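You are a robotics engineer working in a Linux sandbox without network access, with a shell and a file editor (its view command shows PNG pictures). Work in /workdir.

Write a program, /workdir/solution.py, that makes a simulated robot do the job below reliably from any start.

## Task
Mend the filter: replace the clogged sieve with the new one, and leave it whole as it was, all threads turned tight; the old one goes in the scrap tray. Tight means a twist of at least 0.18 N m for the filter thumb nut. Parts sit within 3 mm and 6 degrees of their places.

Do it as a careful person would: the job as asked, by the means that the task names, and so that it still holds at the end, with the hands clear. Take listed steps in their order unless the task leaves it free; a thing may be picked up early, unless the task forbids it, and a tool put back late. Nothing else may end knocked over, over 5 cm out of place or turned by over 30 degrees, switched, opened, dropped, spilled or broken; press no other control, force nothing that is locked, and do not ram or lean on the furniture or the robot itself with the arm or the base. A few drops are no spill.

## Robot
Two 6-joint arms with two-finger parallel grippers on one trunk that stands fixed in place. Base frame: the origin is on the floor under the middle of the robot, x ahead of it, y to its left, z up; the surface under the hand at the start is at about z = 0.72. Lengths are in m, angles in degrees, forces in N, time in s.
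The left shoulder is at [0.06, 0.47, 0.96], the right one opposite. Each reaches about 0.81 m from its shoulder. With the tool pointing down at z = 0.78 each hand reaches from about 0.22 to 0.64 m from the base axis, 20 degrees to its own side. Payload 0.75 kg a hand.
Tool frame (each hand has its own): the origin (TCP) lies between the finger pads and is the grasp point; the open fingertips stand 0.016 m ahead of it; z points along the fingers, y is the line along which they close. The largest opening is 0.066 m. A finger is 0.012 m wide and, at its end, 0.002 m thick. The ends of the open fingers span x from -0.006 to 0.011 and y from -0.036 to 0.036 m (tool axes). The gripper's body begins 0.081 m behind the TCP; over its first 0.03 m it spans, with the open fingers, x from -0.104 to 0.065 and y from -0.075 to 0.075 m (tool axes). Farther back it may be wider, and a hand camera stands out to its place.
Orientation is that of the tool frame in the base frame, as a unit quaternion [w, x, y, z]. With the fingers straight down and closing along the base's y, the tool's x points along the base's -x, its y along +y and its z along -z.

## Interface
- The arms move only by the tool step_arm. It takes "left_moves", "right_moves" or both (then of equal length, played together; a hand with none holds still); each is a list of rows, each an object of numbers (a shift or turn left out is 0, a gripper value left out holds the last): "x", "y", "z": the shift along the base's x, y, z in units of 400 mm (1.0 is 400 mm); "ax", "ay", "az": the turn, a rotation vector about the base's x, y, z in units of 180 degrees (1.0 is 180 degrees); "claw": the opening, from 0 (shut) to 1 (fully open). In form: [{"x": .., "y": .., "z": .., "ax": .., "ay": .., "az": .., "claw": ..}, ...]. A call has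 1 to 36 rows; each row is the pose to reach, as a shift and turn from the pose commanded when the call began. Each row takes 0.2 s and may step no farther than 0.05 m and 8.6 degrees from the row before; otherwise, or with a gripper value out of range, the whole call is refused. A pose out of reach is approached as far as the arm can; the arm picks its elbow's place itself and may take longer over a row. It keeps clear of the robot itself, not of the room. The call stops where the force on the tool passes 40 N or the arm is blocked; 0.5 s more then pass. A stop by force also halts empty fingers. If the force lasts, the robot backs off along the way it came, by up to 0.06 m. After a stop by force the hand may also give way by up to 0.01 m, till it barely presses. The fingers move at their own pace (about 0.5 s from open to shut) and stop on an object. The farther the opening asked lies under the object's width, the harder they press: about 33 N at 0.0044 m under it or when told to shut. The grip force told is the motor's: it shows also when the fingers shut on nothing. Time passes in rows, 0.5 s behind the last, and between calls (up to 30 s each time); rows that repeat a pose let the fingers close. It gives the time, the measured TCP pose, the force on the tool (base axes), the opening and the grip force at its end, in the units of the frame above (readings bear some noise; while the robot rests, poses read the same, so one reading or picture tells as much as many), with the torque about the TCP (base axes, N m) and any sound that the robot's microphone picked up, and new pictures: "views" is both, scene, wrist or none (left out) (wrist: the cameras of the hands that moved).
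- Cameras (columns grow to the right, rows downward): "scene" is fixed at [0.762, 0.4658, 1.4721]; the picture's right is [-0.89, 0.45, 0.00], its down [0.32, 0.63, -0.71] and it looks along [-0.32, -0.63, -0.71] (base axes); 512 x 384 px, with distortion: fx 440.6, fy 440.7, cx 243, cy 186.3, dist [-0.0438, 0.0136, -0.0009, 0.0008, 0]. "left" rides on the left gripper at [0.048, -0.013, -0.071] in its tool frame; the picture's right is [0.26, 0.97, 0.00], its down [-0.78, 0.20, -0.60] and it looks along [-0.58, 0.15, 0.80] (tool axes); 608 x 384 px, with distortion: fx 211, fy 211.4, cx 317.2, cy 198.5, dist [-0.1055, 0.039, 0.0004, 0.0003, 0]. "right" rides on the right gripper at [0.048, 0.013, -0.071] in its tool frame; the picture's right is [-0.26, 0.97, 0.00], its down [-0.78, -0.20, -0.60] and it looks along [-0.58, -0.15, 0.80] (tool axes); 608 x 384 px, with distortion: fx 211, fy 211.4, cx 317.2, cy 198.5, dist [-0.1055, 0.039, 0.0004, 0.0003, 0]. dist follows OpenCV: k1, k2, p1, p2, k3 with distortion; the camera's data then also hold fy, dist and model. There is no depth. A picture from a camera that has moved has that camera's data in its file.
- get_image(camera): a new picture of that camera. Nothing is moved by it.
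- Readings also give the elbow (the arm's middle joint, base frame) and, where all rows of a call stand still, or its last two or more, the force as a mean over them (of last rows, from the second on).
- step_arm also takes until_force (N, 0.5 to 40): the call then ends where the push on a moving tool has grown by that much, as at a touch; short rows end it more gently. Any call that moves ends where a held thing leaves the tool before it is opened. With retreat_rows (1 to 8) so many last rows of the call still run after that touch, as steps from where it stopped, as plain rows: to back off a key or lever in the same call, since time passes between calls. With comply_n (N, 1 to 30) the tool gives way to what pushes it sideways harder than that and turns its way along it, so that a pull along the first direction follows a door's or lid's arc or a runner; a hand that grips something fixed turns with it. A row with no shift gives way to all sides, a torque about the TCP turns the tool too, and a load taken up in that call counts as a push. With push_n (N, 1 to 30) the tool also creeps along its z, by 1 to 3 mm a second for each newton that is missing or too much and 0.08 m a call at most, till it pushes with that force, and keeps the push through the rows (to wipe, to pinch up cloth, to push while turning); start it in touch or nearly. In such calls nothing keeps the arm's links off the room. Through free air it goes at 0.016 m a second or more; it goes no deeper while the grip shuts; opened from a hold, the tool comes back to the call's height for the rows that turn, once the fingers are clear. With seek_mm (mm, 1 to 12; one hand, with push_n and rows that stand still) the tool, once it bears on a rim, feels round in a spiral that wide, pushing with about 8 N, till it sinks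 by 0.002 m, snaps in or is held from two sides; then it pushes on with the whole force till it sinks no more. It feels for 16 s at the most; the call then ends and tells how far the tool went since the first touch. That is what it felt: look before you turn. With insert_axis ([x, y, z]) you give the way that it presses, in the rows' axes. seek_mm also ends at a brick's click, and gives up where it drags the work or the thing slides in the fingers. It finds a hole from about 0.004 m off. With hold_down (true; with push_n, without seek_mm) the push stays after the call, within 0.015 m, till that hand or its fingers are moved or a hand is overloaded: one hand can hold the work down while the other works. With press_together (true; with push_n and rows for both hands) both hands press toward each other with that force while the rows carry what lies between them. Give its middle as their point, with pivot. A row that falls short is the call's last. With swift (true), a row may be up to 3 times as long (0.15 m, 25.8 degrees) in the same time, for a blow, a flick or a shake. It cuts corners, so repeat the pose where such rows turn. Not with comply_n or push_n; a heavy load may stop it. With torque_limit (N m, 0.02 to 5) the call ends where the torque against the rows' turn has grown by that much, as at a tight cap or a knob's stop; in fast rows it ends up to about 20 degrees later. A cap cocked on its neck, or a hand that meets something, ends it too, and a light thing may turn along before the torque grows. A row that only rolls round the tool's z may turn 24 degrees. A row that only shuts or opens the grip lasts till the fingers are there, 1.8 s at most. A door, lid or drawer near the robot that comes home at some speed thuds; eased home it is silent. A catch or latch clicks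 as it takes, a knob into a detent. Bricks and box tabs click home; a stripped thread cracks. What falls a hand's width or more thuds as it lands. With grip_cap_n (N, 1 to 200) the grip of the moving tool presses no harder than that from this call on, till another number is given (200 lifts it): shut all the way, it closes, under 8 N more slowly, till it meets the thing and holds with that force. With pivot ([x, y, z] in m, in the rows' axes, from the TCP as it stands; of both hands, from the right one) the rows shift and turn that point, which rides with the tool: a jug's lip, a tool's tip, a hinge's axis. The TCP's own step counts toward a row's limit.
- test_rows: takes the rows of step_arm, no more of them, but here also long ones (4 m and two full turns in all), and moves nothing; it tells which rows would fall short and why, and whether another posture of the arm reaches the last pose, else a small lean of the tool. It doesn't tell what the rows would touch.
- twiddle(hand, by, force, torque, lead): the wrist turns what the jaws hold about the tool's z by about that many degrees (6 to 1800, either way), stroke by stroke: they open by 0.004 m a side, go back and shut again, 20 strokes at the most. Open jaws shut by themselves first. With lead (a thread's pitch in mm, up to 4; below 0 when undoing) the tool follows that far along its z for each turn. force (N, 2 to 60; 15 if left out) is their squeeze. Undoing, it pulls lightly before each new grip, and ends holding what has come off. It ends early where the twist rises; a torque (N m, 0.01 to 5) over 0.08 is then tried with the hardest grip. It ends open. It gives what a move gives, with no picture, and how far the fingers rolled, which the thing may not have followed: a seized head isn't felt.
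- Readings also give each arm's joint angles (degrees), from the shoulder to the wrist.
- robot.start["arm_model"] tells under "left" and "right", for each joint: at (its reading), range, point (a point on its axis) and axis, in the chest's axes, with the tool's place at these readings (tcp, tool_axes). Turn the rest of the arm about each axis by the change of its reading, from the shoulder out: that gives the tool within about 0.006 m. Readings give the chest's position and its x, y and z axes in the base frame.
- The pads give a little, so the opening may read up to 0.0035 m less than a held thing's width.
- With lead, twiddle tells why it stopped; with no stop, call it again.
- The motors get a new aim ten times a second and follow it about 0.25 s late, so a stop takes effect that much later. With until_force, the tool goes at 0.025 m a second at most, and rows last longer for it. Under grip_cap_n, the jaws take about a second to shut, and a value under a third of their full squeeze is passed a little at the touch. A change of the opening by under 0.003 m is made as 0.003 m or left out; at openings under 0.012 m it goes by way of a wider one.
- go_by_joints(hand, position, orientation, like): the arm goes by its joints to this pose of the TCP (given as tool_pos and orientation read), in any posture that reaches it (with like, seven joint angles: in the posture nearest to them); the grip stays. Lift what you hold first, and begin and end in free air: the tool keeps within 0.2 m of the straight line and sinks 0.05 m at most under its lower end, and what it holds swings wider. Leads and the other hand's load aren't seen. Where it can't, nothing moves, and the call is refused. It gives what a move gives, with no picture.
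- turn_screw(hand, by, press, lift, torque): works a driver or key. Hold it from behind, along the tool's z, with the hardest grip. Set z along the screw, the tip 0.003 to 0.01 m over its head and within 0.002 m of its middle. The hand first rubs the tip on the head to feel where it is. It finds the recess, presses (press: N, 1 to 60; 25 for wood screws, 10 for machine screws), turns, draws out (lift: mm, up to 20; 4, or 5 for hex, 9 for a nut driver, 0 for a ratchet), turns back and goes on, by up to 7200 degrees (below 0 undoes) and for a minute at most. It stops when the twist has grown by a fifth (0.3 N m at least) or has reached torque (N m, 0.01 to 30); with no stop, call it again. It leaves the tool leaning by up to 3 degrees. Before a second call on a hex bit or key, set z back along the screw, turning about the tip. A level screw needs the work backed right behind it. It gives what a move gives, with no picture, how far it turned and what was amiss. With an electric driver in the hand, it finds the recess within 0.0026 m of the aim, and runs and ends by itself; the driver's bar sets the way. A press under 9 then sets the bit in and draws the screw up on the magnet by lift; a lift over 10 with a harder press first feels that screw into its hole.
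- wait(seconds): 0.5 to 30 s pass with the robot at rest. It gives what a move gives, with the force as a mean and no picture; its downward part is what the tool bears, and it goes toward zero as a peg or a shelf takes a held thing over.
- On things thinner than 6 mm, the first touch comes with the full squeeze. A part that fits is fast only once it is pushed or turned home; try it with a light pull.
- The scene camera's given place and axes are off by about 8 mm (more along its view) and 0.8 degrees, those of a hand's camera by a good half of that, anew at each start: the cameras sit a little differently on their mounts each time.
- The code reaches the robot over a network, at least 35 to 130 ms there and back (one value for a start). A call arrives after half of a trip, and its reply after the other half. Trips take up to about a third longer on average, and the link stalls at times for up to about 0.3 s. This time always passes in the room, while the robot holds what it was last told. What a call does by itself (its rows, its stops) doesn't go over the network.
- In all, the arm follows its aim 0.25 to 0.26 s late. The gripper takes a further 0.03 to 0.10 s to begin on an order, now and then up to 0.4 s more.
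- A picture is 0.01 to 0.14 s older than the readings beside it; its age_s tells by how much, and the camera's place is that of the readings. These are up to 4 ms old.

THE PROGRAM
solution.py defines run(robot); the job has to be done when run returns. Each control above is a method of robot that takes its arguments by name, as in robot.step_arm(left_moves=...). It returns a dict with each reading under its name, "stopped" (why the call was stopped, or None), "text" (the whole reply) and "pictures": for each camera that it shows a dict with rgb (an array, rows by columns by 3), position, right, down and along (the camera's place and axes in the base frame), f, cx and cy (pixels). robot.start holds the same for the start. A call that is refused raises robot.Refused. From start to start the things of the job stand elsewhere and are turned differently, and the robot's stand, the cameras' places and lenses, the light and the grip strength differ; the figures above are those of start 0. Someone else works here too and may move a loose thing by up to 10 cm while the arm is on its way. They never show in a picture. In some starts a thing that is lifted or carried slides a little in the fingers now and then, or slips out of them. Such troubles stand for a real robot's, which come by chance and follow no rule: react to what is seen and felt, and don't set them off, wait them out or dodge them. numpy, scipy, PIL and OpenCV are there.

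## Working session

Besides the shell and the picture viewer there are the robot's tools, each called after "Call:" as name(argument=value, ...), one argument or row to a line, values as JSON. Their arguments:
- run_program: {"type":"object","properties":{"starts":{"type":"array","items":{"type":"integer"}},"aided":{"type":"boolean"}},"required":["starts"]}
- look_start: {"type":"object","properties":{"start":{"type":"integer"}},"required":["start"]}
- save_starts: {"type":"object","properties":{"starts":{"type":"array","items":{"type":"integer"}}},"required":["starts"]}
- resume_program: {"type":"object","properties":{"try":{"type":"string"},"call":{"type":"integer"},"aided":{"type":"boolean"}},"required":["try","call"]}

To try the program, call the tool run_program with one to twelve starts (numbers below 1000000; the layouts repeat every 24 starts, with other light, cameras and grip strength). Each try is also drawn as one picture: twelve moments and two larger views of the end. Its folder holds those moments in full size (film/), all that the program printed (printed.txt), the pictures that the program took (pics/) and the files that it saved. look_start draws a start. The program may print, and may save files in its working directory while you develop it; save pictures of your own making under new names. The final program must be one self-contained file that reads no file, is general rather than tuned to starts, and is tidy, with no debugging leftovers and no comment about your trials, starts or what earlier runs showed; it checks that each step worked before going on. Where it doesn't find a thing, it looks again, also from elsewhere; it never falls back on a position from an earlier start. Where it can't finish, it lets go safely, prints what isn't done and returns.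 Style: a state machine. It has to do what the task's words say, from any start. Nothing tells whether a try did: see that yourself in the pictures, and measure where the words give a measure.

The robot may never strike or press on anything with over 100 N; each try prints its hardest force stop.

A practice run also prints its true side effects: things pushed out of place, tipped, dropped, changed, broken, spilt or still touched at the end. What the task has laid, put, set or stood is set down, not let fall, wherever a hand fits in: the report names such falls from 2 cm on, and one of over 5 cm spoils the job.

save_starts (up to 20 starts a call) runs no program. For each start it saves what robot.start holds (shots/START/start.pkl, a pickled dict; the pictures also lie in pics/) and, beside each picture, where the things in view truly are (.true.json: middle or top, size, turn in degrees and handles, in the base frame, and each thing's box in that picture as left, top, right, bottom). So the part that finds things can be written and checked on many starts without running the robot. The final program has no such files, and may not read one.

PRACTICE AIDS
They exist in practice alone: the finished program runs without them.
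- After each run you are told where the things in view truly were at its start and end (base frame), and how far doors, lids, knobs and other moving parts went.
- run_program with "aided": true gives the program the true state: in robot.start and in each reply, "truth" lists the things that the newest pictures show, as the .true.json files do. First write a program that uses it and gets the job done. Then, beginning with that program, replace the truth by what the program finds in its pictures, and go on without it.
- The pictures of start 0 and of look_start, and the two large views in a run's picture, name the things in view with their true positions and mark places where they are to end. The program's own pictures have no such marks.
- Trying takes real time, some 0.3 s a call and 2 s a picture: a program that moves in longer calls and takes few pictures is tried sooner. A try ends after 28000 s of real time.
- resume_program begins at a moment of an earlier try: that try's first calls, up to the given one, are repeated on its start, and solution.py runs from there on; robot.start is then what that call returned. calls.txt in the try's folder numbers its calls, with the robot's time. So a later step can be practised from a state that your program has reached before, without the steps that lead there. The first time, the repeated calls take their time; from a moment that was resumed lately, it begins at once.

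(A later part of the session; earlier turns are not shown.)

```bash
cd /workdir; ls; wc -l src/*.py; ls runs | tail -20; df -h . | tail -1; cat solution.py; cat build.sh
```

```text
__pycache__
build.sh
dev
mont.py
pics
runs
shots
solution.py
src
start0
tmp
  131 src/10_geometry.py
  353 src/20_vision.py
  181 src/30_parts.py
  302 src/40_arm.py
  229 src/50_scene.py
  659 src/60_job.py
 1855 total
036_start3
037_start3
038_start3
039_start3
040_start3
041_start3
042_start0
042_start14
042_start5
042_start7
043_start5
044_start5
045_start0
045_start1
045_start13
045_start14
045_start19
045_start21
045_start5
045_start7
/dev/vda        252G  5.2G   76G   7% /
import sys;sys.path.insert(0,'/workdir/dev')
from devjob import *
def run(robot): start(robot)
#!/bin/bash
cd /workdir; cat src/*.py > dev/core.py
```

```bash
cd /workdir; cat src/10_geometry.py src/40_arm.py
```

```text
import itertools
from dataclasses import dataclass, replace
from functools import cached_property

import cv2
import numpy as np
from scipy.optimize import least_squares
from scipy.spatial.transform import Rotation

# --------------------------------------------------------------------------------------
# Geometry. Poses are 4 x 4 matrices, lengths are metres, angles are degrees.
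# --------------------------------------------------------------------------------------

UP = np.array([0.0, 0.0, 1.0])


def pose(rotation=np.eye(3), position=(0, 0, 0)):
    matrix = np.eye(4)
    matrix[:3, :3], matrix[:3, 3] = rotation, position
    return matrix


def shift(x=0.0, y=0.0, z=0.0):
    return pose(position=(x, y, z))


def rot_y(angle):
    c, s = np.cos(np.radians(angle)), np.sin(np.radians(angle))
    return np.array([[c, 0, s], [0, 1, 0], [-s, 0, c]])


def rot_z(angle):
    c, s = np.cos(np.radians(angle)), np.sin(np.radians(angle))
    return np.array([[c, -s, 0], [s, c, 0], [0, 0, 1]])


def from_vector(turn):
    return Rotation.from_rotvec(turn, degrees=True).as_matrix()


def to_vector(rotation):
    return Rotation.from_matrix(rotation).as_rotvec(degrees=True)


def twist(values):
    """The pose for three shifts and a rotation vector."""
    return pose(from_vector(values[3:]), values[:3])


def untwist(matrix):
    return np.r_[matrix[:3, 3], to_vector(matrix[:3, :3])]


def inverse(matrix):
    return pose(matrix[:3, :3].T, -matrix[:3, :3].T @ matrix[:3, 3])


def apply(matrix, points):
    return np.asarray(points) @ matrix[:3, :3].T + matrix[:3, 3]


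def unit(vectors):
    return vectors / np.maximum(np.linalg.norm(vectors, axis=-1, keepdims=True), 1e-12)


def heading(vector):
    return float(np.degrees(np.arctan2(vector[1], vector[0])))


def wrap(angle, period=360.0):
    return (angle + period / 2) % period - period / 2


def tilt(matrix):
    return float(np.degrees(np.arccos(np.clip(matrix[2, 2], -1, 1))))


def levelled(matrix, point, height):
    """The upright pose at this height that agrees with `matrix` at one of its points."""
    result = pose(rot_z(heading(matrix[:3, 0])), (0, 0, height))
    result[:2, 3] = (apply(matrix, point) - apply(result, point))[:2]
    return result


def apart(a, b):
    """The level distance between two poses."""
    return float(np.linalg.norm(a[:2, 3] - b[:2, 3]))


def hand_pose(position, yaw, lean=0.0):
    """Fingers down, the camera looking towards `yaw`, the tips swung that way by `lean`."""
    return pose(rot_z(yaw) @ rot_y(180 - lean), position)


# The arm: base turn, shoulder, elbow, forearm roll, wrist pitch, wrist roll.
UPPER_ARM = np.array([0.0595, 0.0, 0.3])
FOREARM = 0.3
WRIST_TO_TCP = 0.1998
REACH = 0.590


def forward(shoulder, q):
    upper = rot_z(q[0]) @ rot_y(q[1])
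    fore = upper @ rot_y(q[2])
    hand = fore @ rot_z(q[3]) @ rot_y(q[4]) @ rot_z(q[5])
    return pose(hand, shoulder + upper @ UPPER_ARM + fore[:, 2] * FOREARM
                + hand[:, 2] * WRIST_TO_TCP)


def backward(shoulder, tool):
    wrist = tool[:3, 3] - tool[:3, 2] * WRIST_TO_TCP - shoulder
    upper, crook = np.linalg.norm(UPPER_ARM), np.arctan2(UPPER_ARM[0], UPPER_ARM[2])
    bend = np.arccos(np.clip((wrist @ wrist - upper ** 2 - FOREARM ** 2)
                             / (2 * upper * FOREARM), -1, 1))
    rise = (np.arctan2(np.hypot(*wrist[:2]), wrist[2])
            - np.arctan2(FOREARM * np.sin(bend), upper + FOREARM * np.cos(bend)))
    base, pitch, elbow = heading(wrist), np.degrees(rise - crook), np.degrees(bend + crook)
    rest = (rot_z(base) @ rot_y(pitch + elbow)).T @ tool[:3, :3]
    return np.array([base, pitch, elbow, heading(rest[:2, 2]), tilt(rest),
                     heading((-rest[2, 0], rest[2, 1]))])


def jacobian(kinematics, q, point=np.zeros(3)):
    """Motion of a point of the tool, and the tool's turn, for one degree of each joint."""
    here = kinematics(q)
    columns = []
    for step in np.eye(6) * 0.01:
        there = kinematics(q + step)
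        columns.append(np.r_[apply(there, point) - apply(here, point),
                             to_vector(there[:3, :3] @ here[:3, :3].T)] / 0.01)
    return np.array(columns).T


# --------------------------------------------------------------------------------------
# The arms: calibration against the pictures, and moves that allow for the joints' friction.
# --------------------------------------------------------------------------------------

FULL_OPENING = 0.066
SCATTER = np.array([0.1, 0.15, 0.2, 0.12, 0.12, 0.15])      # of each joint's move
STAND_FRONT, STAND_TOP = 0.224, 0.85                        # the hand is kept out of this room
HAND_POINTS = [(0, -0.045, -0.04), (0, 0.045, -0.04), (0.04, 0, -0.09), (-0.08, 0, -0.09)]
SWAY = np.c_[np.zeros((6, 3)), circle(1.0, count=6), np.zeros(6)]   # a circle of the wrist


class Interrupted(Exception):
    """The robot ended a move early."""


class Arm:
    def __init__(self, robot, side):
        self.robot, self.side = robot, side
        self.shoulder = np.array([0.06, 0.47 if side == "left" else -0.47, 0.96])
        self.signs = np.array([-1, 1, 1, -1, 1, -1] if side == "left" else [1] * 6)
        self.note(robot.start)
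        self.command, self.anchored = self.q, False
        self.droop = np.array([0.0, -1.2, -0.5, 0.0, 0.05, 0.0])
        self.friction = np.array([0.28, 0.77, 0.38, 0.17, 0.16, 0.33])
        self.drag = 3.0                 # the upward force that is read while sinking freely
        self.claw = FULL_OPENING
        self.mount = (inverse(forward(self.shoulder, self.q))
                      @ Shot(robot.start["pictures"][side]).camera)
        self.errors = np.zeros(15)      # joint zeros, shift of the base, twist of the camera

    # ---- readings

    def note(self, reply):
        """Take in a reply. The joints' readings are refined by the finer one of the TCP."""
        self.reply = reply
        q = np.delete(reply[self.side + "_joint angles"], 2) * self.signs
        rates = jacobian(lambda joints: forward(self.shoulder, joints), q)[:3]
        self.q = q + np.linalg.pinv(rates) @ (reply[self.side + "_tool_pos"]
                                              - forward(self.shoulder, q)[:3, 3])

    @property
    def opening(self):
        return self.reply[self.side + "_opening"]

    @property
    def upthrust(self):
        return self.reply[self.side + "_contact_force"][2]

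    @property
    def torque(self):
        """What the wrist has to overcome as it rolls clockwise."""
        return float(-self.tool[:3, 2] @ self.reply[self.side + "_moment"])

    @property
    def tool(self):
        return self.tool_at(self.q)

    def tool_at(self, q, errors=None):
        errors = self.errors if errors is None else errors
        return forward(self.shoulder + errors[6:9], q + errors[:6])

    def camera_at(self, q, errors=None):
        errors = self.errors if errors is None else errors
        return self.tool_at(q, errors) @ self.mount @ twist(errors[9:])

    def joints(self, tool):
        q = backward(self.shoulder + self.errors[6:9], tool) - self.errors[:6]
        q[5] = wrap(q[5])
        return q

    def distance(self, place):
        return float(np.linalg.norm(place[:2, 3] - self.shoulder[:2]))

    def stretch(self, tool):
        """How far the wrist is from the shoulder."""
        return np.linalg.norm(apply(tool, (0, 0, -WRIST_TO_TCP)) - self.shoulder - self.errors[6:9])

    def reaches(self, tool, margin):
        if self.stretch(tool) > REACH + 0.003 - margin:
            return False
        q, spare = self.joints(tool), 500 * margin
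        x, _, z = apply(forward(self.shoulder, q), HAND_POINTS).T
        return (np.maximum(x - STAND_FRONT, z - STAND_TOP).min() > margin - 0.004
                and q[1] < 69 - spare and q[2] < 152 - spare and abs(q[3]) < 82 - spare
                and 10 + spare < q[4] < 122 - spare and abs(q[5]) < 169 - spare)

    def near(self, tool, pivot=0.0):
        """The pose, leaned as far as it takes to reach it about a point ahead of the TCP."""
        point = apply(tool, (0, 0, pivot))
        axis = rot_z(heading(point - self.shoulder))[:, 1]
        for lean in np.arange(0, 60, 1.0):
            leaned = pose(from_vector(-lean * axis) @ tool[:3, :3], point) @ shift(z=-pivot)
            if self.stretch(leaned) < REACH - 0.002:
                break
        return leaned

    def viewpoint(self, point, distance, roll=0.0, lean=0.0):
        """A pose in which the fingers point at a place."""
        tool = hand_pose(point, heading(point - self.shoulder), lean)
        return self.near(tool @ pose(rot_z(roll), (0, 0, -distance)), distance)

    def look(self):
        picture = self.robot.get_image(camera=self.side)["pictures"][self.side]
        shot = Shot(picture)
        shot.camera = self.camera_at(self.q)
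        return shot

    def hide_fingers(self, shot):
        for side in (-1, 1):
            corners = [finger_corners(side, self.opening, back) for back in (0, 0.03, 0.06)]
            shot.hide(apply(self.tool, np.concatenate(corners)), 4)
        return shot

    # ---- moves

    def send(self, commands, **options):
        """One call of step_arm for each 36 joint commands."""
        for first in range(0, len(commands), 36):
            origin, rows = forward(self.shoulder, self.command), []
            for command in commands[first:first + 36]:
                goal = forward(self.shoulder, command)
                values = np.r_[(goal[:3, 3] - origin[:3, 3]) / 0.4,
                               to_vector(goal[:3, :3] @ origin[:3, :3].T) / 180,
                               np.clip(self.claw / FULL_OPENING, 0, 1)]
                rows.append(dict(zip(("x", "y", "z", "ax", "ay", "az", "claw"), values.tolist())))
            self.note(self.robot.step_arm(**{self.side + "_moves": rows}, **options))
            self.command = np.array(command)
            if self.reply["stopped"] or "out of reach" in self.reply["text"]:
                self.command, self.anchored = self.q, False
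                if self.reply["stopped"] or np.abs(self.q - command).max() > 4:
                    raise Interrupted(self.reply["stopped"] or "a pose was out of reach")

    def anchor(self):
        """Command the present pose outright, so that later rows start from a known one."""
        command = self.lead(self.q)
        goal = forward(self.shoulder, command)
        x, y, z, w = Rotation.from_matrix(goal[:3, :3]).as_quat().tolist()
        try:
            self.note(self.robot.go_by_joints(
                hand=self.side, position=goal[:3, 3].tolist(), orientation=[w, x, y, z],
                like=self.reply[self.side + "_joint angles"]))
        except self.robot.Refused:
            return
        self.command, self.anchored = command, not self.reply["stopped"]

    def lead(self, q, way=0.0):
        """The command that holds the joints at `q`, or brings them there going that way."""
        wrist = forward(np.zeros(3), q) @ shift(z=-WRIST_TO_TCP)
        load = np.eye(6)[1] * (np.hypot(*wrist[:2, 3]) - 0.5)
        return q + self.droop - 2.4 * load + way * (self.friction + 1.1 * load)

    def drive(self, path, free=True, extra=0.0, rests=0):
        """Follow joint positions, each joint led by its friction. `extra` loads the last one."""
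        if not self.anchored:
            self.anchor()
        position, way, commands, height = self.q, np.zeros(6), [], self.tool[2, 3]
        for goal in path:
            moves = np.abs(goal - position) > 0.04
            way = np.where(moves, np.sign(goal - position), way)
            position = np.where(moves, goal, position)
            commands.append(self.lead(position, way))
        commands[-1] = commands[-1] + extra
        self.send(self.smooth(commands) + commands[-1:] * rests)
        if free:
            rate = 0.12 if self.stretch(self.tool) < 0.56 else np.array([1, 1, 0, 1, 0, 1]) * 0.08
            surprise = rate * np.clip(np.where(way != 0, position - self.q, 0), -0.6, 0.6)
            self.droop += surprise
            self.friction = np.clip(self.friction + way * surprise, 0.08, 1.4)
            if self.tool[2, 3] < height - 0.01:
                self.drag += 0.3 * (self.upthrust - self.drag)

    def smooth(self, commands):
        """Split steps that would be too long for a row."""
        result, last = [], self.command
        for command in commands:
            step = untwist(inverse(forward(self.shoulder, last)) @ forward(self.shoulder, command))
            only_rolls = np.abs(command - last)[:5].max() < 1e-9
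            turn = max(np.linalg.norm(step[3:]), abs(command[5] - last[5]))
            count = int(np.ceil(max(np.linalg.norm(step[:3]) / 0.04,
                                    turn / (22 if only_rolls else 7.5), 1)))
            result += [last + (command - last) * (k + 1) / count for k in range(count)]
            last = command
        return result

    def line(self, start, end, pace):
        """Joint positions that take the TCP along a straight line."""
        a, b = self.tool_at(start), self.tool_at(end)
        count = int(np.ceil(max(np.linalg.norm(a[:3, 3] - b[:3, 3]) / pace,
                                np.abs(end - start).max() / 7, 1)))
        path = []
        for share in np.arange(1, count + 1) / count:
            q = start + share * (end - start)
            tool = pose(self.tool_at(q)[:3, :3], a[:3, 3] + share * (b[:3, 3] - a[:3, 3]))
            path.append(self.joints(tool))
            path[-1][5] = q[5] + wrap(path[-1][5] - q[5])
        return path

    def move(self, *goals, pace=0.025, **options):
        path, last = [], self.q
        for goal in goals:
            path += self.line(last, self.joints(goal), pace)
            last = path[-1]
        self.drive(path, **options)

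    def settle(self, goal, level=0.0006, height=0.001, turn=1.0, point=np.zeros(3), tries=10):
        """Creep up on a pose, each time with the joints that promise the least error."""
        scale = 1 / np.array([level, level, height, turn, turn, turn])
        subsets = np.array(list(itertools.product((False, True), repeat=6))[1:])
        for attempt in range(tries + 1):
            tool = self.tool
            error = scale * np.r_[apply(goal, point) - apply(tool, point),
                                  to_vector(goal[:3, :3] @ tool[:3, :3].T)]
            worst = max(np.hypot(*error[:2]), abs(error[2]), np.hypot(*error[3:5]), abs(error[5]))
            if worst < 1 or attempt == tries:
                return worst
            rates = scale[:, None] * jacobian(self.tool_at, self.q, point)
            choices = []
            for subset in subsets:
                step = np.zeros(6)
                step[subset] = np.linalg.lstsq(rates[:, subset], error, rcond=None)[0]
                scatter = ((rates * SCATTER)[:, subset] ** 2).sum()
                cost = ((error - rates @ step) ** 2).sum() + 0.15 * scatter
                choices.append((cost + 0.05 * (step ** 2).sum(), step))
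            self.drive([self.q + min(choices, key=lambda choice: choice[0])[1]])

    def sink(self, goal, sway=0.0, step=0.001, push=1.0):
        """Go down to a pose in short steps while the wrist circles by `sway` degrees.
        Returns False as soon as its lag and the force on it tell that it is held up."""
        path = self.line(self.q, self.joints(goal), step)
        way = np.clip((path[-1] - self.q) / 0.4, -1, 1) * (1, 1, 1, not sway, not sway, 1)
        for q in path:
            command = self.lead(q, way)
            self.send(list(command + sway * SWAY) + [command] if sway else [command])
            self.log(q)  # DEV
            lag = self.tool[2, 3] - self.tool_at(q)[2, 3]
            if lag / 0.004 + (self.upthrust - self.drag) / 6 > push:
                return False
        return True

    def log(self, q):  # DEV
        d = untwist(self.tool @ shift(z=0.04))[:3] - untwist(self.tool_at(q) @ shift(z=0.04))[:3]  # DEV
        print("     sink z%.1f" % ((self.tool[2, 3] - BOARD_TOP) * 1e3), (rot_z(-q[0]) @ d * 1e3).round(1), self.reply[self.side + "_contact_force"])  # DEV

    def roll(self, angle, aim=None):
        """Turn the wrist to this reading while the arm rests where it is, or aims at a pose."""
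        command = self.lead(self.q if aim is None else np.r_[self.joints(aim)[:5], self.q[5]])
        self.send(self.smooth([command, np.r_[command[:5], angle]]))

    def roll_on(self, step):
        """Turn the wrist a step farther and let it rest; returns the torque."""
        self.send([self.command + np.eye(6)[5] * step] * 3)
        return self.torque

    def grip(self, opening):
        """Set the fingers while the arm pushes on nothing."""
        self.claw = opening
        self.send(self.smooth([self.lead(self.q)] * 3))

    def clamp(self, force):
        """Shut the fingers with this force and wait for them; returns the opening."""
        self.claw = 0.0
        for _ in range(5):
            before = self.opening
            self.send([self.command] * 3, grip_cap_n=float(force))
            pressing = self.reply[self.side + "_grip_force"] > min(0.6 * force, 20)
            if pressing and (force > 30 or abs(self.opening - before) < 0.001):
                break
        return self.opening

    # ---- calibration

    def calibrate(self, sightings, mounts, housing, leeway):
        """Find the arm's errors and the housing's pose that explain the pictures best.

        sightings: (joints, the housing's pose in the camera's frame, information)
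        mounts: (the tool's pose in the camera's frame, information)
        leeway: how far the housing may be from where it is believed to be
        """
        likely = np.r_[3, 1.0, 1.0, 4, 4, 4, 0.006, 0.006, 0.004, [0.006] * 3, [0.6] * 3]
        floor = np.diag([0.0003] * 3 + [0.1] * 3) ** 2

        def whiten(information):
            covariance = 4 * np.linalg.inv(information + np.diag([1e3] * 3 + [1e-3] * 3)) + floor
            return np.linalg.cholesky(np.linalg.inv(covariance)).T

        def unpack(x):
            offset = leeway * x[15:]
            return x[:15] * likely, housing @ pose(rot_z(500 * offset[2]), (*offset[:2], 0))

        def residuals(x):
            errors, place = unpack(x)
            misses = [inverse(self.camera_at(q, errors) @ seen) @ place for q, seen, _ in sightings]
            misses += [inverse(self.mount @ twist(errors[9:]) @ seen) for seen, _ in mounts]
            return np.concatenate([x] + [w @ untwist(miss) for w, miss in zip(weights, misses)])

        weights = [whiten(entry[-1]) for entry in sightings + mounts]
        self.errors, place = unpack(least_squares(
            residuals, np.r_[self.errors / likely, 0, 0, 0], loss="soft_l1", f_scale=2,
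            max_nfev=40).x)
        return place
```

```bash
cd /workdir; cat src/50_scene.py src/30_parts.py
```

```text
# --------------------------------------------------------------------------------------
# The scene: where everything is believed to be, and the ways to move a part.
# --------------------------------------------------------------------------------------

PINCH = 0.011                               # things are held this far ahead of the TCP
CAMERA_CORNER = (0.08, 0, -0.054)           # the first of the hand to meet the board when it leans
LEANS = (0, 2, 4, 6, 9, 12, 15, 20, 25, 30, 35, 40)
LOOSE, HELD, FITTED, THREADED, TIGHT = range(5)


@dataclass(eq=False)
class Part:
    name: str
    kind: Kind
    state: int
    x: float = 0.0              # where its seat lies along the housing
    rise: float = 0.0           # how far over its seat it sits
    slack: tuple = (0.0, 0.0)   # and how far off its middle
    pose: np.ndarray = None     # where it stands while it is loose, if that is known
    flats: float = 0.0          # a heading of the fingers in which they meet a nut's flats
    berth: np.ndarray = None    # the place on the board that is kept free for it

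    @property
    def fitted(self):
        return self.state >= FITTED

    @property
    def seat(self):
        return self.x + self.slack[0], self.slack[1], self.kind.seat + self.rise


@dataclass
class Stance:
    """One way to hold a part at a place."""
    cost: float = np.inf
    arm: Arm = None
    place: np.ndarray = None    # the part's pose
    hold: np.ndarray = None     # the tool's pose in the part's frame

    def __lt__(self, other):
        return self.cost < other.cost


def holding(kind, lean):
    dip = (TIP - PINCH) * np.cos(np.radians(lean)) + 0.008 * np.sin(np.radians(lean))
    return hand_pose((0, 0, kind.tips + dip), 0, lean) @ shift(z=-PINCH)


def grid(*axes):
    return np.stack(np.meshgrid(*axes), -1).reshape(-1, len(axes))


def shortage(room, wanted):
    return np.maximum(1 - room / wanted, 0) ** 2


class Scene:
    def __init__(self):
        self.housing = self.board = None
        self.tray = Part("scrap tray", TRAY, LOOSE)
        self.old = Part("clogged sieve", OLD_SIEVE, FITTED)
        self.new = Part("new sieve", NEW_SIEVE, LOOSE)
        self.ring = Part("baffle ring", RING, FITTED)
        self.dome = Part("filter dome", DOME, FITTED)
        self.bar = Part("clamp bar", BAR, FITTED)
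        self.nuts = [Part("thumb nut", NUT, TIGHT, x) for x in (-STUD_X, STUD_X)]
        self.parts = [self.tray, self.old, self.new, self.ring, self.dome, self.bar] + self.nuts

    def seat(self, part):
        return self.housing @ shift(*part.seat)

    def where(self, part):
        return self.seat(part) if part.fitted else part.pose

    def in_tray(self, place, inset=0.0):
        return (self.tray.pose is not None and place is not None and
                TRAY.bulk[0].level_gap(apply(inverse(self.tray.pose), place[:3, 3])[:2]) < -inset)

    def grounded(self, place):
        """The pose put on what lies under it: the tray, the board or the table."""
        on_board = BOARD.level_gap(apply(inverse(self.board), place[:3, 3])[:2]) < 0
        height = (BOARD_TOP + TRAY_FLOOR * self.in_tray(place)) if on_board else TABLE_TOP
        return shift(z=height - place[2, 3]) @ place

    def housing_model(self, without=None):
        """The edges of the housing and of the parts that show on it."""
        shown = [part for part in self.parts if part.fitted and part is not without]
        if self.bar in shown:
            model, shown = UNDER_BAR, [part for part in shown if part.kind in (BAR, NUT)]
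        elif self.dome.fitted:
            model, shown = [], [part for part in shown if part is self.dome]
        else:
            model = CUP[:2] if self.ring.fitted else CUP
        return sum((moved(part.kind.model, *part.seat) for part in shown), PLATE + STUDS + model)

    def occluders(self, without=None):
        return [(part.kind.model, self.where(part)) for part in self.parts
                if part is not without and self.where(part) is not None]

    def obstacles(self, without=None):
        """Points on all that the hand could meet: the things and the leaflet behind the board."""
        if self.board is None:
            return np.zeros((1, 3))
        things = [(HOUSING_BULK, self.housing)]
        things += [(part.kind.bulk, self.where(part)) for part in self.parts
                   if part is not without and self.where(part) is not None]
        leaflet = grid(np.arange(-0.3, 0.31, 0.03), [0.195], np.arange(0, 0.27, 0.02))
        leaflet[:, 1] += 0.36 * leaflet[:, 2]
        return np.concatenate([apply(place, block.points()) for bulk, place in things
                               for block in bulk] + [apply(self.board, leaflet)])

    def vacant(self, xy, part):
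        """Whether a part could stand at these places, on or beside the board."""
        def level_gap(block, place):
            return block.level_gap((xy - place[:2, 3]) @ place[:2, :2])

        others = [(HOUSING_BULK[0], self.housing)]
        others += [(other.kind.bulk[0], other.pose) for other in self.parts
                   if other is not part and other.state == LOOSE and other.pose is not None
                   and (other is not self.tray or part.kind is NUT)]
        return np.all([level_gap(BOARD, self.board) < 0.05]
                      + [level_gap(*other) > 0.005 for other in others], 0)


class Planner:
    """Plans the move of one part through the scene as it stands."""

    def __init__(self, scene, arms, part):
        self.scene, self.arms, self.part, self.kind = scene, arms, part, part.kind
        self.margin = 0.0 if part.state == HELD else 0.005
        self.obstacles = scene.obstacles(part)
        self.flips = [pose(rot_z(yaw)) for yaw in ([0] if self.kind.round else [0, 180])]

    def stance(self, arm, place, hold, lift=0.02, step=12):
        """The best of the part's turns that look alike, for this hold."""
        best = Stance()
        behind = apply(hold, (0, 0, -WRIST_TO_TCP))
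        wrist = place[:3, 3] + (0, 0, behind[2]) - arm.shoulder
        if np.hypot(np.hypot(*wrist[:2]) - np.hypot(*behind[:2]), wrist[2]) > REACH + 0.02:
            return best
        near = self.obstacles[(self.obstacles[:, 2] > place[2, 3] + self.kind.tips - 0.001)
                              & (np.linalg.norm(self.obstacles - place[:3, 3], axis=1) < 0.35)]
        for yaw in range(0, 360, step if self.kind.round else 360):
            turned = place @ pose(rot_z(yaw))
            tool = turned @ hold
            if (arm.reaches(shift(z=lift) @ tool, self.margin) and arm.reaches(tool, self.margin)
                    and apply(tool, CAMERA_CORNER)[2] > BOARD_TOP + 0.015):
                gap = hand_gap(apply(inverse(tool), near), self.kind.opening)
                cost = (6 * shortage(gap, 0.02) + abs(arm.joints(tool)[5]) / 180
                        + shortage(REACH - arm.stretch(tool), 0.03))
                if gap > 0.001 + self.margin / 4:
                    best = min(best, Stance(cost, arm, turned, hold))
        return best

    def as_it_stands(self, arm, hold):
        part = self.part
        if part.fitted:
            return self.at_seat(arm, hold)
        if self.kind is NUT:
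            return self.stance(arm, pose(rot_z(part.flats), part.pose[:3, 3]), hold, step=FACET)
        return self.stance(arm, part.pose, hold)

    def at_seat(self, arm, hold):
        seat = self.scene.seat(self.part)
        return self.stance(arm, seat, hold, BOARD_TOP + self.kind.gates[0] + 0.006 - seat[2, 3])

    def in_tray(self, arm, hold):
        return self.cheapest(arm, hold, [
            (20 * np.hypot(x, y), self.scene.tray.pose @ shift(x, y, TRAY_FLOOR))
            for x, y in grid([-0.03, 0, 0.03], [-0.02, 0, 0.02])], 0.035)

    def on_board(self, arm, hold):
        return self.cheapest(arm, hold, self.spots, 0.02)

    def berth(self, arm):
        """A place on the board to keep free for the part."""
        stances = [(lean, self.on_board(arm, holding(self.kind, lean))) for lean in (0, 12)]
        return min(replace(stance, cost=stance.cost + lean / 6) for lean, stance in stances).place

    def cheapest(self, arm, hold, places, lift):
        best = Stance()
        for cost, place in sorted(places, key=lambda entry: entry[0]):
            if cost + 0.2 > best.cost:
                break
            stance = self.stance(arm, place, hold, lift)
            best = min(best, replace(stance, cost=cost + stance.cost))
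        return best

    @cached_property
    def spots(self):
        """Free places on the board, with costs for crowding and for the way on from there."""
        scene, block, found = self.scene, self.kind.bulk[0], []
        goal = scene.tray.pose if self.part is scene.old else scene.seat(self.part)
        goal = scene.housing if goal is None else goal
        receiver = min(self.arms, key=lambda arm: arm.distance(goal))
        xy = grid(np.arange(-0.27, 0.271, 0.015), np.arange(-0.135, 0.136, 0.015))
        taken = [self.obstacles[self.obstacles[:, 2] < BOARD_TOP + 0.11]]
        taken += [apply(other.berth, other.kind.bulk[0].points()) for other in scene.parts
                  if other is not self.part and other.berth is not None]
        low = apply(inverse(scene.board), np.concatenate(taken))[:, :2]
        low = np.unique(np.round(low / 0.005), axis=0) * 0.005
        for yaw in [0] if self.kind.round else range(0, 180, 15):
            turn = rot_z(yaw)[:2, :2]
            outline = oblong(block.half_x, block.half_y, block.radius) @ turn.T
            edges = -BOARD.level_gap(xy[:, None] + outline).max(1)
            rooms = block.level_gap((low - xy[:, None]) @ turn).min(1)
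            for (x, y), edge, room in zip(xy, edges, rooms):
                place = scene.board @ pose(rot_z(yaw), (x, y, 0))
                if edge > 0.012 and room > 0.01:
                    beyond = np.maximum(receiver.distance(place) - np.array([0.58, 0.62]), 0)
                    cost = (8 * shortage(room, 0.04) + 4 * shortage(edge, 0.04)
                            + 6 * apart(place, goal) + beyond @ (15, 100)
                            + 3 * shortage(place[0, 3] - STAND_FRONT, 0.12))
                    found += [(cost, place @ flip) for flip in self.flips]
        return found

    def pick(self, put):
        """The cheapest way to take the part with a hold that also serves `put`."""
        best = Stance()
        for lean, arm, flip in itertools.product(LEANS, self.arms, self.flips):
            if lean / 6 < best.cost:
                hold = flip @ holding(self.kind, lean)
                stance = self.as_it_stands(arm, hold)
                if lean / 6 + stance.cost < best.cost:
                    cost = lean / 6 + stance.cost + put(arm, hold).cost
                    best = min(best, replace(stance, cost=cost))
        return best


# --------------------------------------------------------------------------------------
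# The things. Each has its origin in the middle of its foot.
# --------------------------------------------------------------------------------------

BOARD_TOP, TABLE_TOP = 0.728, 0.72
STUD_X, STUD_TOP, CUP_TOP = 0.06, 0.105, 0.045
TIP = 0.016                                 # the fingertips stand this far ahead of the TCP


@dataclass
class Block:
    """An upright box with round corners: the room that a thing takes."""
    half_x: float
    half_y: float
    radius: float
    bottom: float
    top: float
    x: float = 0.0

    def level_gap(self, xy):
        over = np.abs(xy - (self.x, 0)) - (self.half_x - self.radius, self.half_y - self.radius)
        return (np.linalg.norm(np.maximum(over, 0), axis=-1)
                + np.minimum(over.max(-1), 0) - self.radius)

    def gap(self, points):
        level = self.level_gap(points[..., :2])
        height = np.maximum(points[..., 2] - self.top, self.bottom - points[..., 2])
        return np.where((level > 0) & (height > 0), np.hypot(level, height),
                        np.maximum(level, height))

    def points(self):
        """Points on its top and down its sides."""
        xy = np.stack(np.meshgrid(*(np.linspace(-half, half, int(half / 0.005) + 2)
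                                    for half in (self.half_x, self.half_y))), -1).reshape(-1, 2)
        gaps = self.level_gap(xy + (self.x, 0))
        edge = np.r_[xy[np.abs(gaps) < 1e-6], oblong(self.half_x, self.half_y, self.radius)]
        layers = [(xy[gaps < -1e-6], self.top)]
        layers += [(edge, z) for z in np.arange(self.top, self.bottom, -0.015)]
        return np.concatenate([np.c_[xy, np.full(len(xy), z)] for xy, z in layers]) + (self.x, 0, 0)


def drum(radius, bottom, top, x=0.0):
    return Block(radius, radius, radius, bottom, top, x)


def rim(radius, height, far=None, near=None, opaque=False):
    return Prism(circle(radius, count=24), height - 1e-4, height, far, near, opaque=opaque)


def moved(model, x=0.0, y=0.0, z=0.0):
    return [Prism(s.outline + (x, y), s.bottom + z, s.top + z, s.far, s.near, s.foot, s.side,
                  s.opaque, s.step) for s in model]


@dataclass(eq=False)
class Kind:
    model: list             # its edges
    holes: list             # more edges, which show while nothing passes through it
    bulk: list              # the room that it takes
    colour: str
    patch: float            # the height at which its colour fills its outline
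    width: float = 0.0      # between the fingers
    tips: float = 0.0       # the height of the fingertips when it is held
    force: float = 33.0     # of the grip
    gates: tuple = ()       # heights over the board at which its foot enters something
    seat: float = 0.0       # the height of its foot over the board when it is fitted

    @property
    def round(self):
        return self.bulk[0].half_x == self.bulk[0].half_y

    @property
    def opening(self):
        return self.width + 0.018


def sieve(colour):
    return Kind([Prism(circle(0.0197), 0.003, 0.0228, far=OCHRE, foot=OCHRE, side=OCHRE),
                 Prism(circle(0.0058, count=16), 0.023, 0.0515, far=OCHRE, side=OCHRE)],
                [rim(0.0179, 0.0226, DARK, DARK, opaque=True)],
                [drum(0.02, 0, 0.023), drum(0.006, 0, 0.054)], colour, 0.018,
                width=0.012, tips=0.031, gates=(CUP_TOP,), seat=0.016)


OLD_SIEVE, NEW_SIEVE = sieve("brown"), sieve("yellow")
RING = Kind([Prism(circle(0.0234), 0.006, 0.0149, far=BLUE, foot=BLUE, side=BLUE)],
            [rim(0.0065, 0.016, YELLOW, YELLOW)], [drum(0.0235, 0, 0.016)], "blue", 0.014,
            width=0.047, tips=0.009, force=20, gates=(0.070, CUP_TOP), seat=0.039)
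DOME = Kind([Prism(circle(0.0281, count=24), 0, 0.056, foot=LIGHT, opaque=False, step=0.01),
             Prism(circle(0.011), 0.06, 0.0737, far=CREAM, foot=CREAM, side=CREAM)],
            [rim(0.0284, 0.056, GLASS, GLASS, opaque=True)],
            [drum(0.0285, 0, 0.06), drum(0.011, 0, 0.076)], "glass", 0.04,
            width=0.022, tips=0.063, gates=(0.055, CUP_TOP), seat=0.016)
BAR = Kind([Prism(oblong(0.0748, 0.0158, 0.010), 0.0016, 0.0112, far=DARK, foot=DARK)],
           [rim(0.0122, 0.0107, near=LIGHT), rim(0.0122, 0.0013, far=LIGHT)],
           [Block(0.075, 0.016, 0.01, 0, 0.012)], "black", 0.01,
           width=0.032, tips=0.003, gates=(STUD_TOP, 0.092), seat=0.076)
NUT = Kind([Prism(circle(0.0135), 0.005, 0.0142, far=RED, foot=RED, side=RED)],
           [rim(0.0041, 0.0152, CYAN, CYAN)], [drum(0.014, 0, 0.015)], "red", 0.012,
           width=0.027, tips=0.004, gates=(STUD_TOP,), seat=0.088)
FLATS, FACET = 0.0255, 45                   # the nut is an octagon, this wide across its flats
PITCH, THREAD = 0.00125, 0.0075             # it leaves its thread this far over its seat
TRAY = Kind([Prism(oblong(0.0645, 0.0545, 0.012), 0.02, 0.025, far=RED, near=RED, opaque=False)],
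            [], [Block(0.065, 0.055, 0.012, 0, 0.025)], "red", 0.022)
TRAY_FLOOR = 0.004
BOARD = Block(0.29, 0.16, 0.001, -0.008, 0)

PLATE = [Prism(oblong(0.0849, 0.0449, 0.002, 2), 0, 0.014, far=DARK)]
STUDS = [Prism(circle(0.004, x, 12), 0.014, STUD_TOP) for x in (-STUD_X, STUD_X)]
CUP = [Prism(circle(0.0297), 0.014, 0.016, far=DARK, near=DARK),
       Prism(circle(0.025), 0.016, CUP_TOP, foot=LIGHT), rim(0.02115, CUP_TOP, DARK, DARK, True)]
HOUSING_BULK = [Block(0.085, 0.045, 0.002, 0, 0.014), Block(0.036, 0.068, 0.002, 0, 0.014),
                drum(0.0255, 0, CUP_TOP), drum(0.004, 0, STUD_TOP, -STUD_X),
                drum(0.004, 0, STUD_TOP, STUD_X)]
UNDER_BAR = [Prism(circle(0.0285), 0.016, 0.070), Prism(circle(0.0109), 0.076, 0.090, far=LIGHT)]


def spot_filter(shot, middle, half):
    """Likely poses of the whole filter: two red nuts on a black bar with a white knob."""
    plan, yaws, scores = Plan(middle, half, 0.003), np.arange(0, 180, 5), []
    maps = {name: cv2.GaussianBlur(plan.paint([shot], BOARD_TOP + 0.093, name)[0], (0, 0), 1.3)
            for name in ("red", "black", "white")}
    marks = [("red", -0.06), ("black", -0.03), ("white", 0.0), ("black", 0.03), ("red", 0.06)]
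    for yaw in yaws:
        along = rot_z(yaw)[:2, :1] / plan.cell
        scores.append(np.prod([0.1 + cv2.warpAffine(maps[name], np.c_[np.eye(2), -x * along],
                                                    maps[name].shape) for name, x in marks], 0))
    return plan.peaks(scores, yaws, BOARD_TOP, 3, 0.04)


def spot_board(shots, housing):
    """The white board under the housing; its y points away from the robot."""
    plan, yaws = Plan(housing[:3, 3], 0.48, 0.005), np.arange(-180, 0, 1.5)
    white = plan.paint(shots, BOARD_TOP - 0.002, "white")[0]
    table = plan.paint(shots, BOARD_TOP - 0.002, "table")[0]
    scores = plan.match(white - table, table - 0.5 * white, BOARD, 0.014, yaws)
    for yaw, score in zip(yaws, scores):
        score[BOARD.level_gap((housing[:2, 3] - plan.xy) @ rot_z(yaw)[:2, :2]) > -0.03] = -9
    return plan.peaks(scores, yaws, BOARD_TOP, 1)[0]


def spot(shots, kind, middle, half, allowed):
    """Likely poses of a thing that stands on the board, where `allowed` admits them."""
    plan = Plan(middle, half, min(kind.bulk[0].half_y / 8, 0.004))
    colour, shown = plan.paint(shots, BOARD_TOP + kind.patch, kind.colour)
    yaws = [0] if kind.round else np.arange(0, 180, 5)
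    scores = plan.match(np.where(shown, 1.6 * colour, 0.4), shown * -0.8 * colour + 0.4,
                        kind.bulk[0], 0.6 * kind.bulk[0].half_y, yaws)
    return plan.peaks(np.where(allowed(plan.xy), scores, -9), yaws, BOARD_TOP, 3)


def finger_corners(side, opening, back):
    """The four corners of a finger's cross-section at a distance `back` from its tip."""
    inner = opening / 2
    return np.array([(x, side * y, TIP - back)
                     for x in (-0.0014 - 0.365 * back, 0.0081 + 0.213 * back)
                     for y in (inner, inner + 0.0028 + 0.413 * back)])


def hand_gap(points, opening):
    """The least distance of points, given in the tool's frame, from fingers, camera and body."""
    x, y, back = points[:, 0], np.abs(points[:, 1]), TIP - points[:, 2]
    aside = y - opening / 2
    solids = [(-back, back - 0.1, x - 0.0081 - 0.213 * back, -0.0014 - 0.365 * back - x,
               -aside, 0.92 * (aside - 0.0028 - 0.413 * back)),
              (0.07 - back, back - 0.15, np.abs(x - 0.05) - 0.03, y - 0.04),
              (0.097 - back, back - 0.15, x - 0.065, -0.104 - x, y - 0.075),
              (0.127 - back, back - 0.3, np.abs(x) - 0.104, y - 0.107)]
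    return min(np.max(solid, 0).min() for solid in solids)


def finger_edges(opening):
    lines = []
    for side in (-1, 1):
        tip, low, high = (finger_corners(side, opening, back) for back in (0, 0.002, 0.03))
        lines += [Line(tip[0] + (0.0015, 0, 0), tip[2] - (0.0025, 0, 0), UP, DARK, 6),
                  Line(low[0], high[0] + (0, side * 0.0031, 0), (-1, 0, 0), DARK, 12),
                  Line(low[3], high[3], (1, side, 0), DARK, 12)]
    return lines
```

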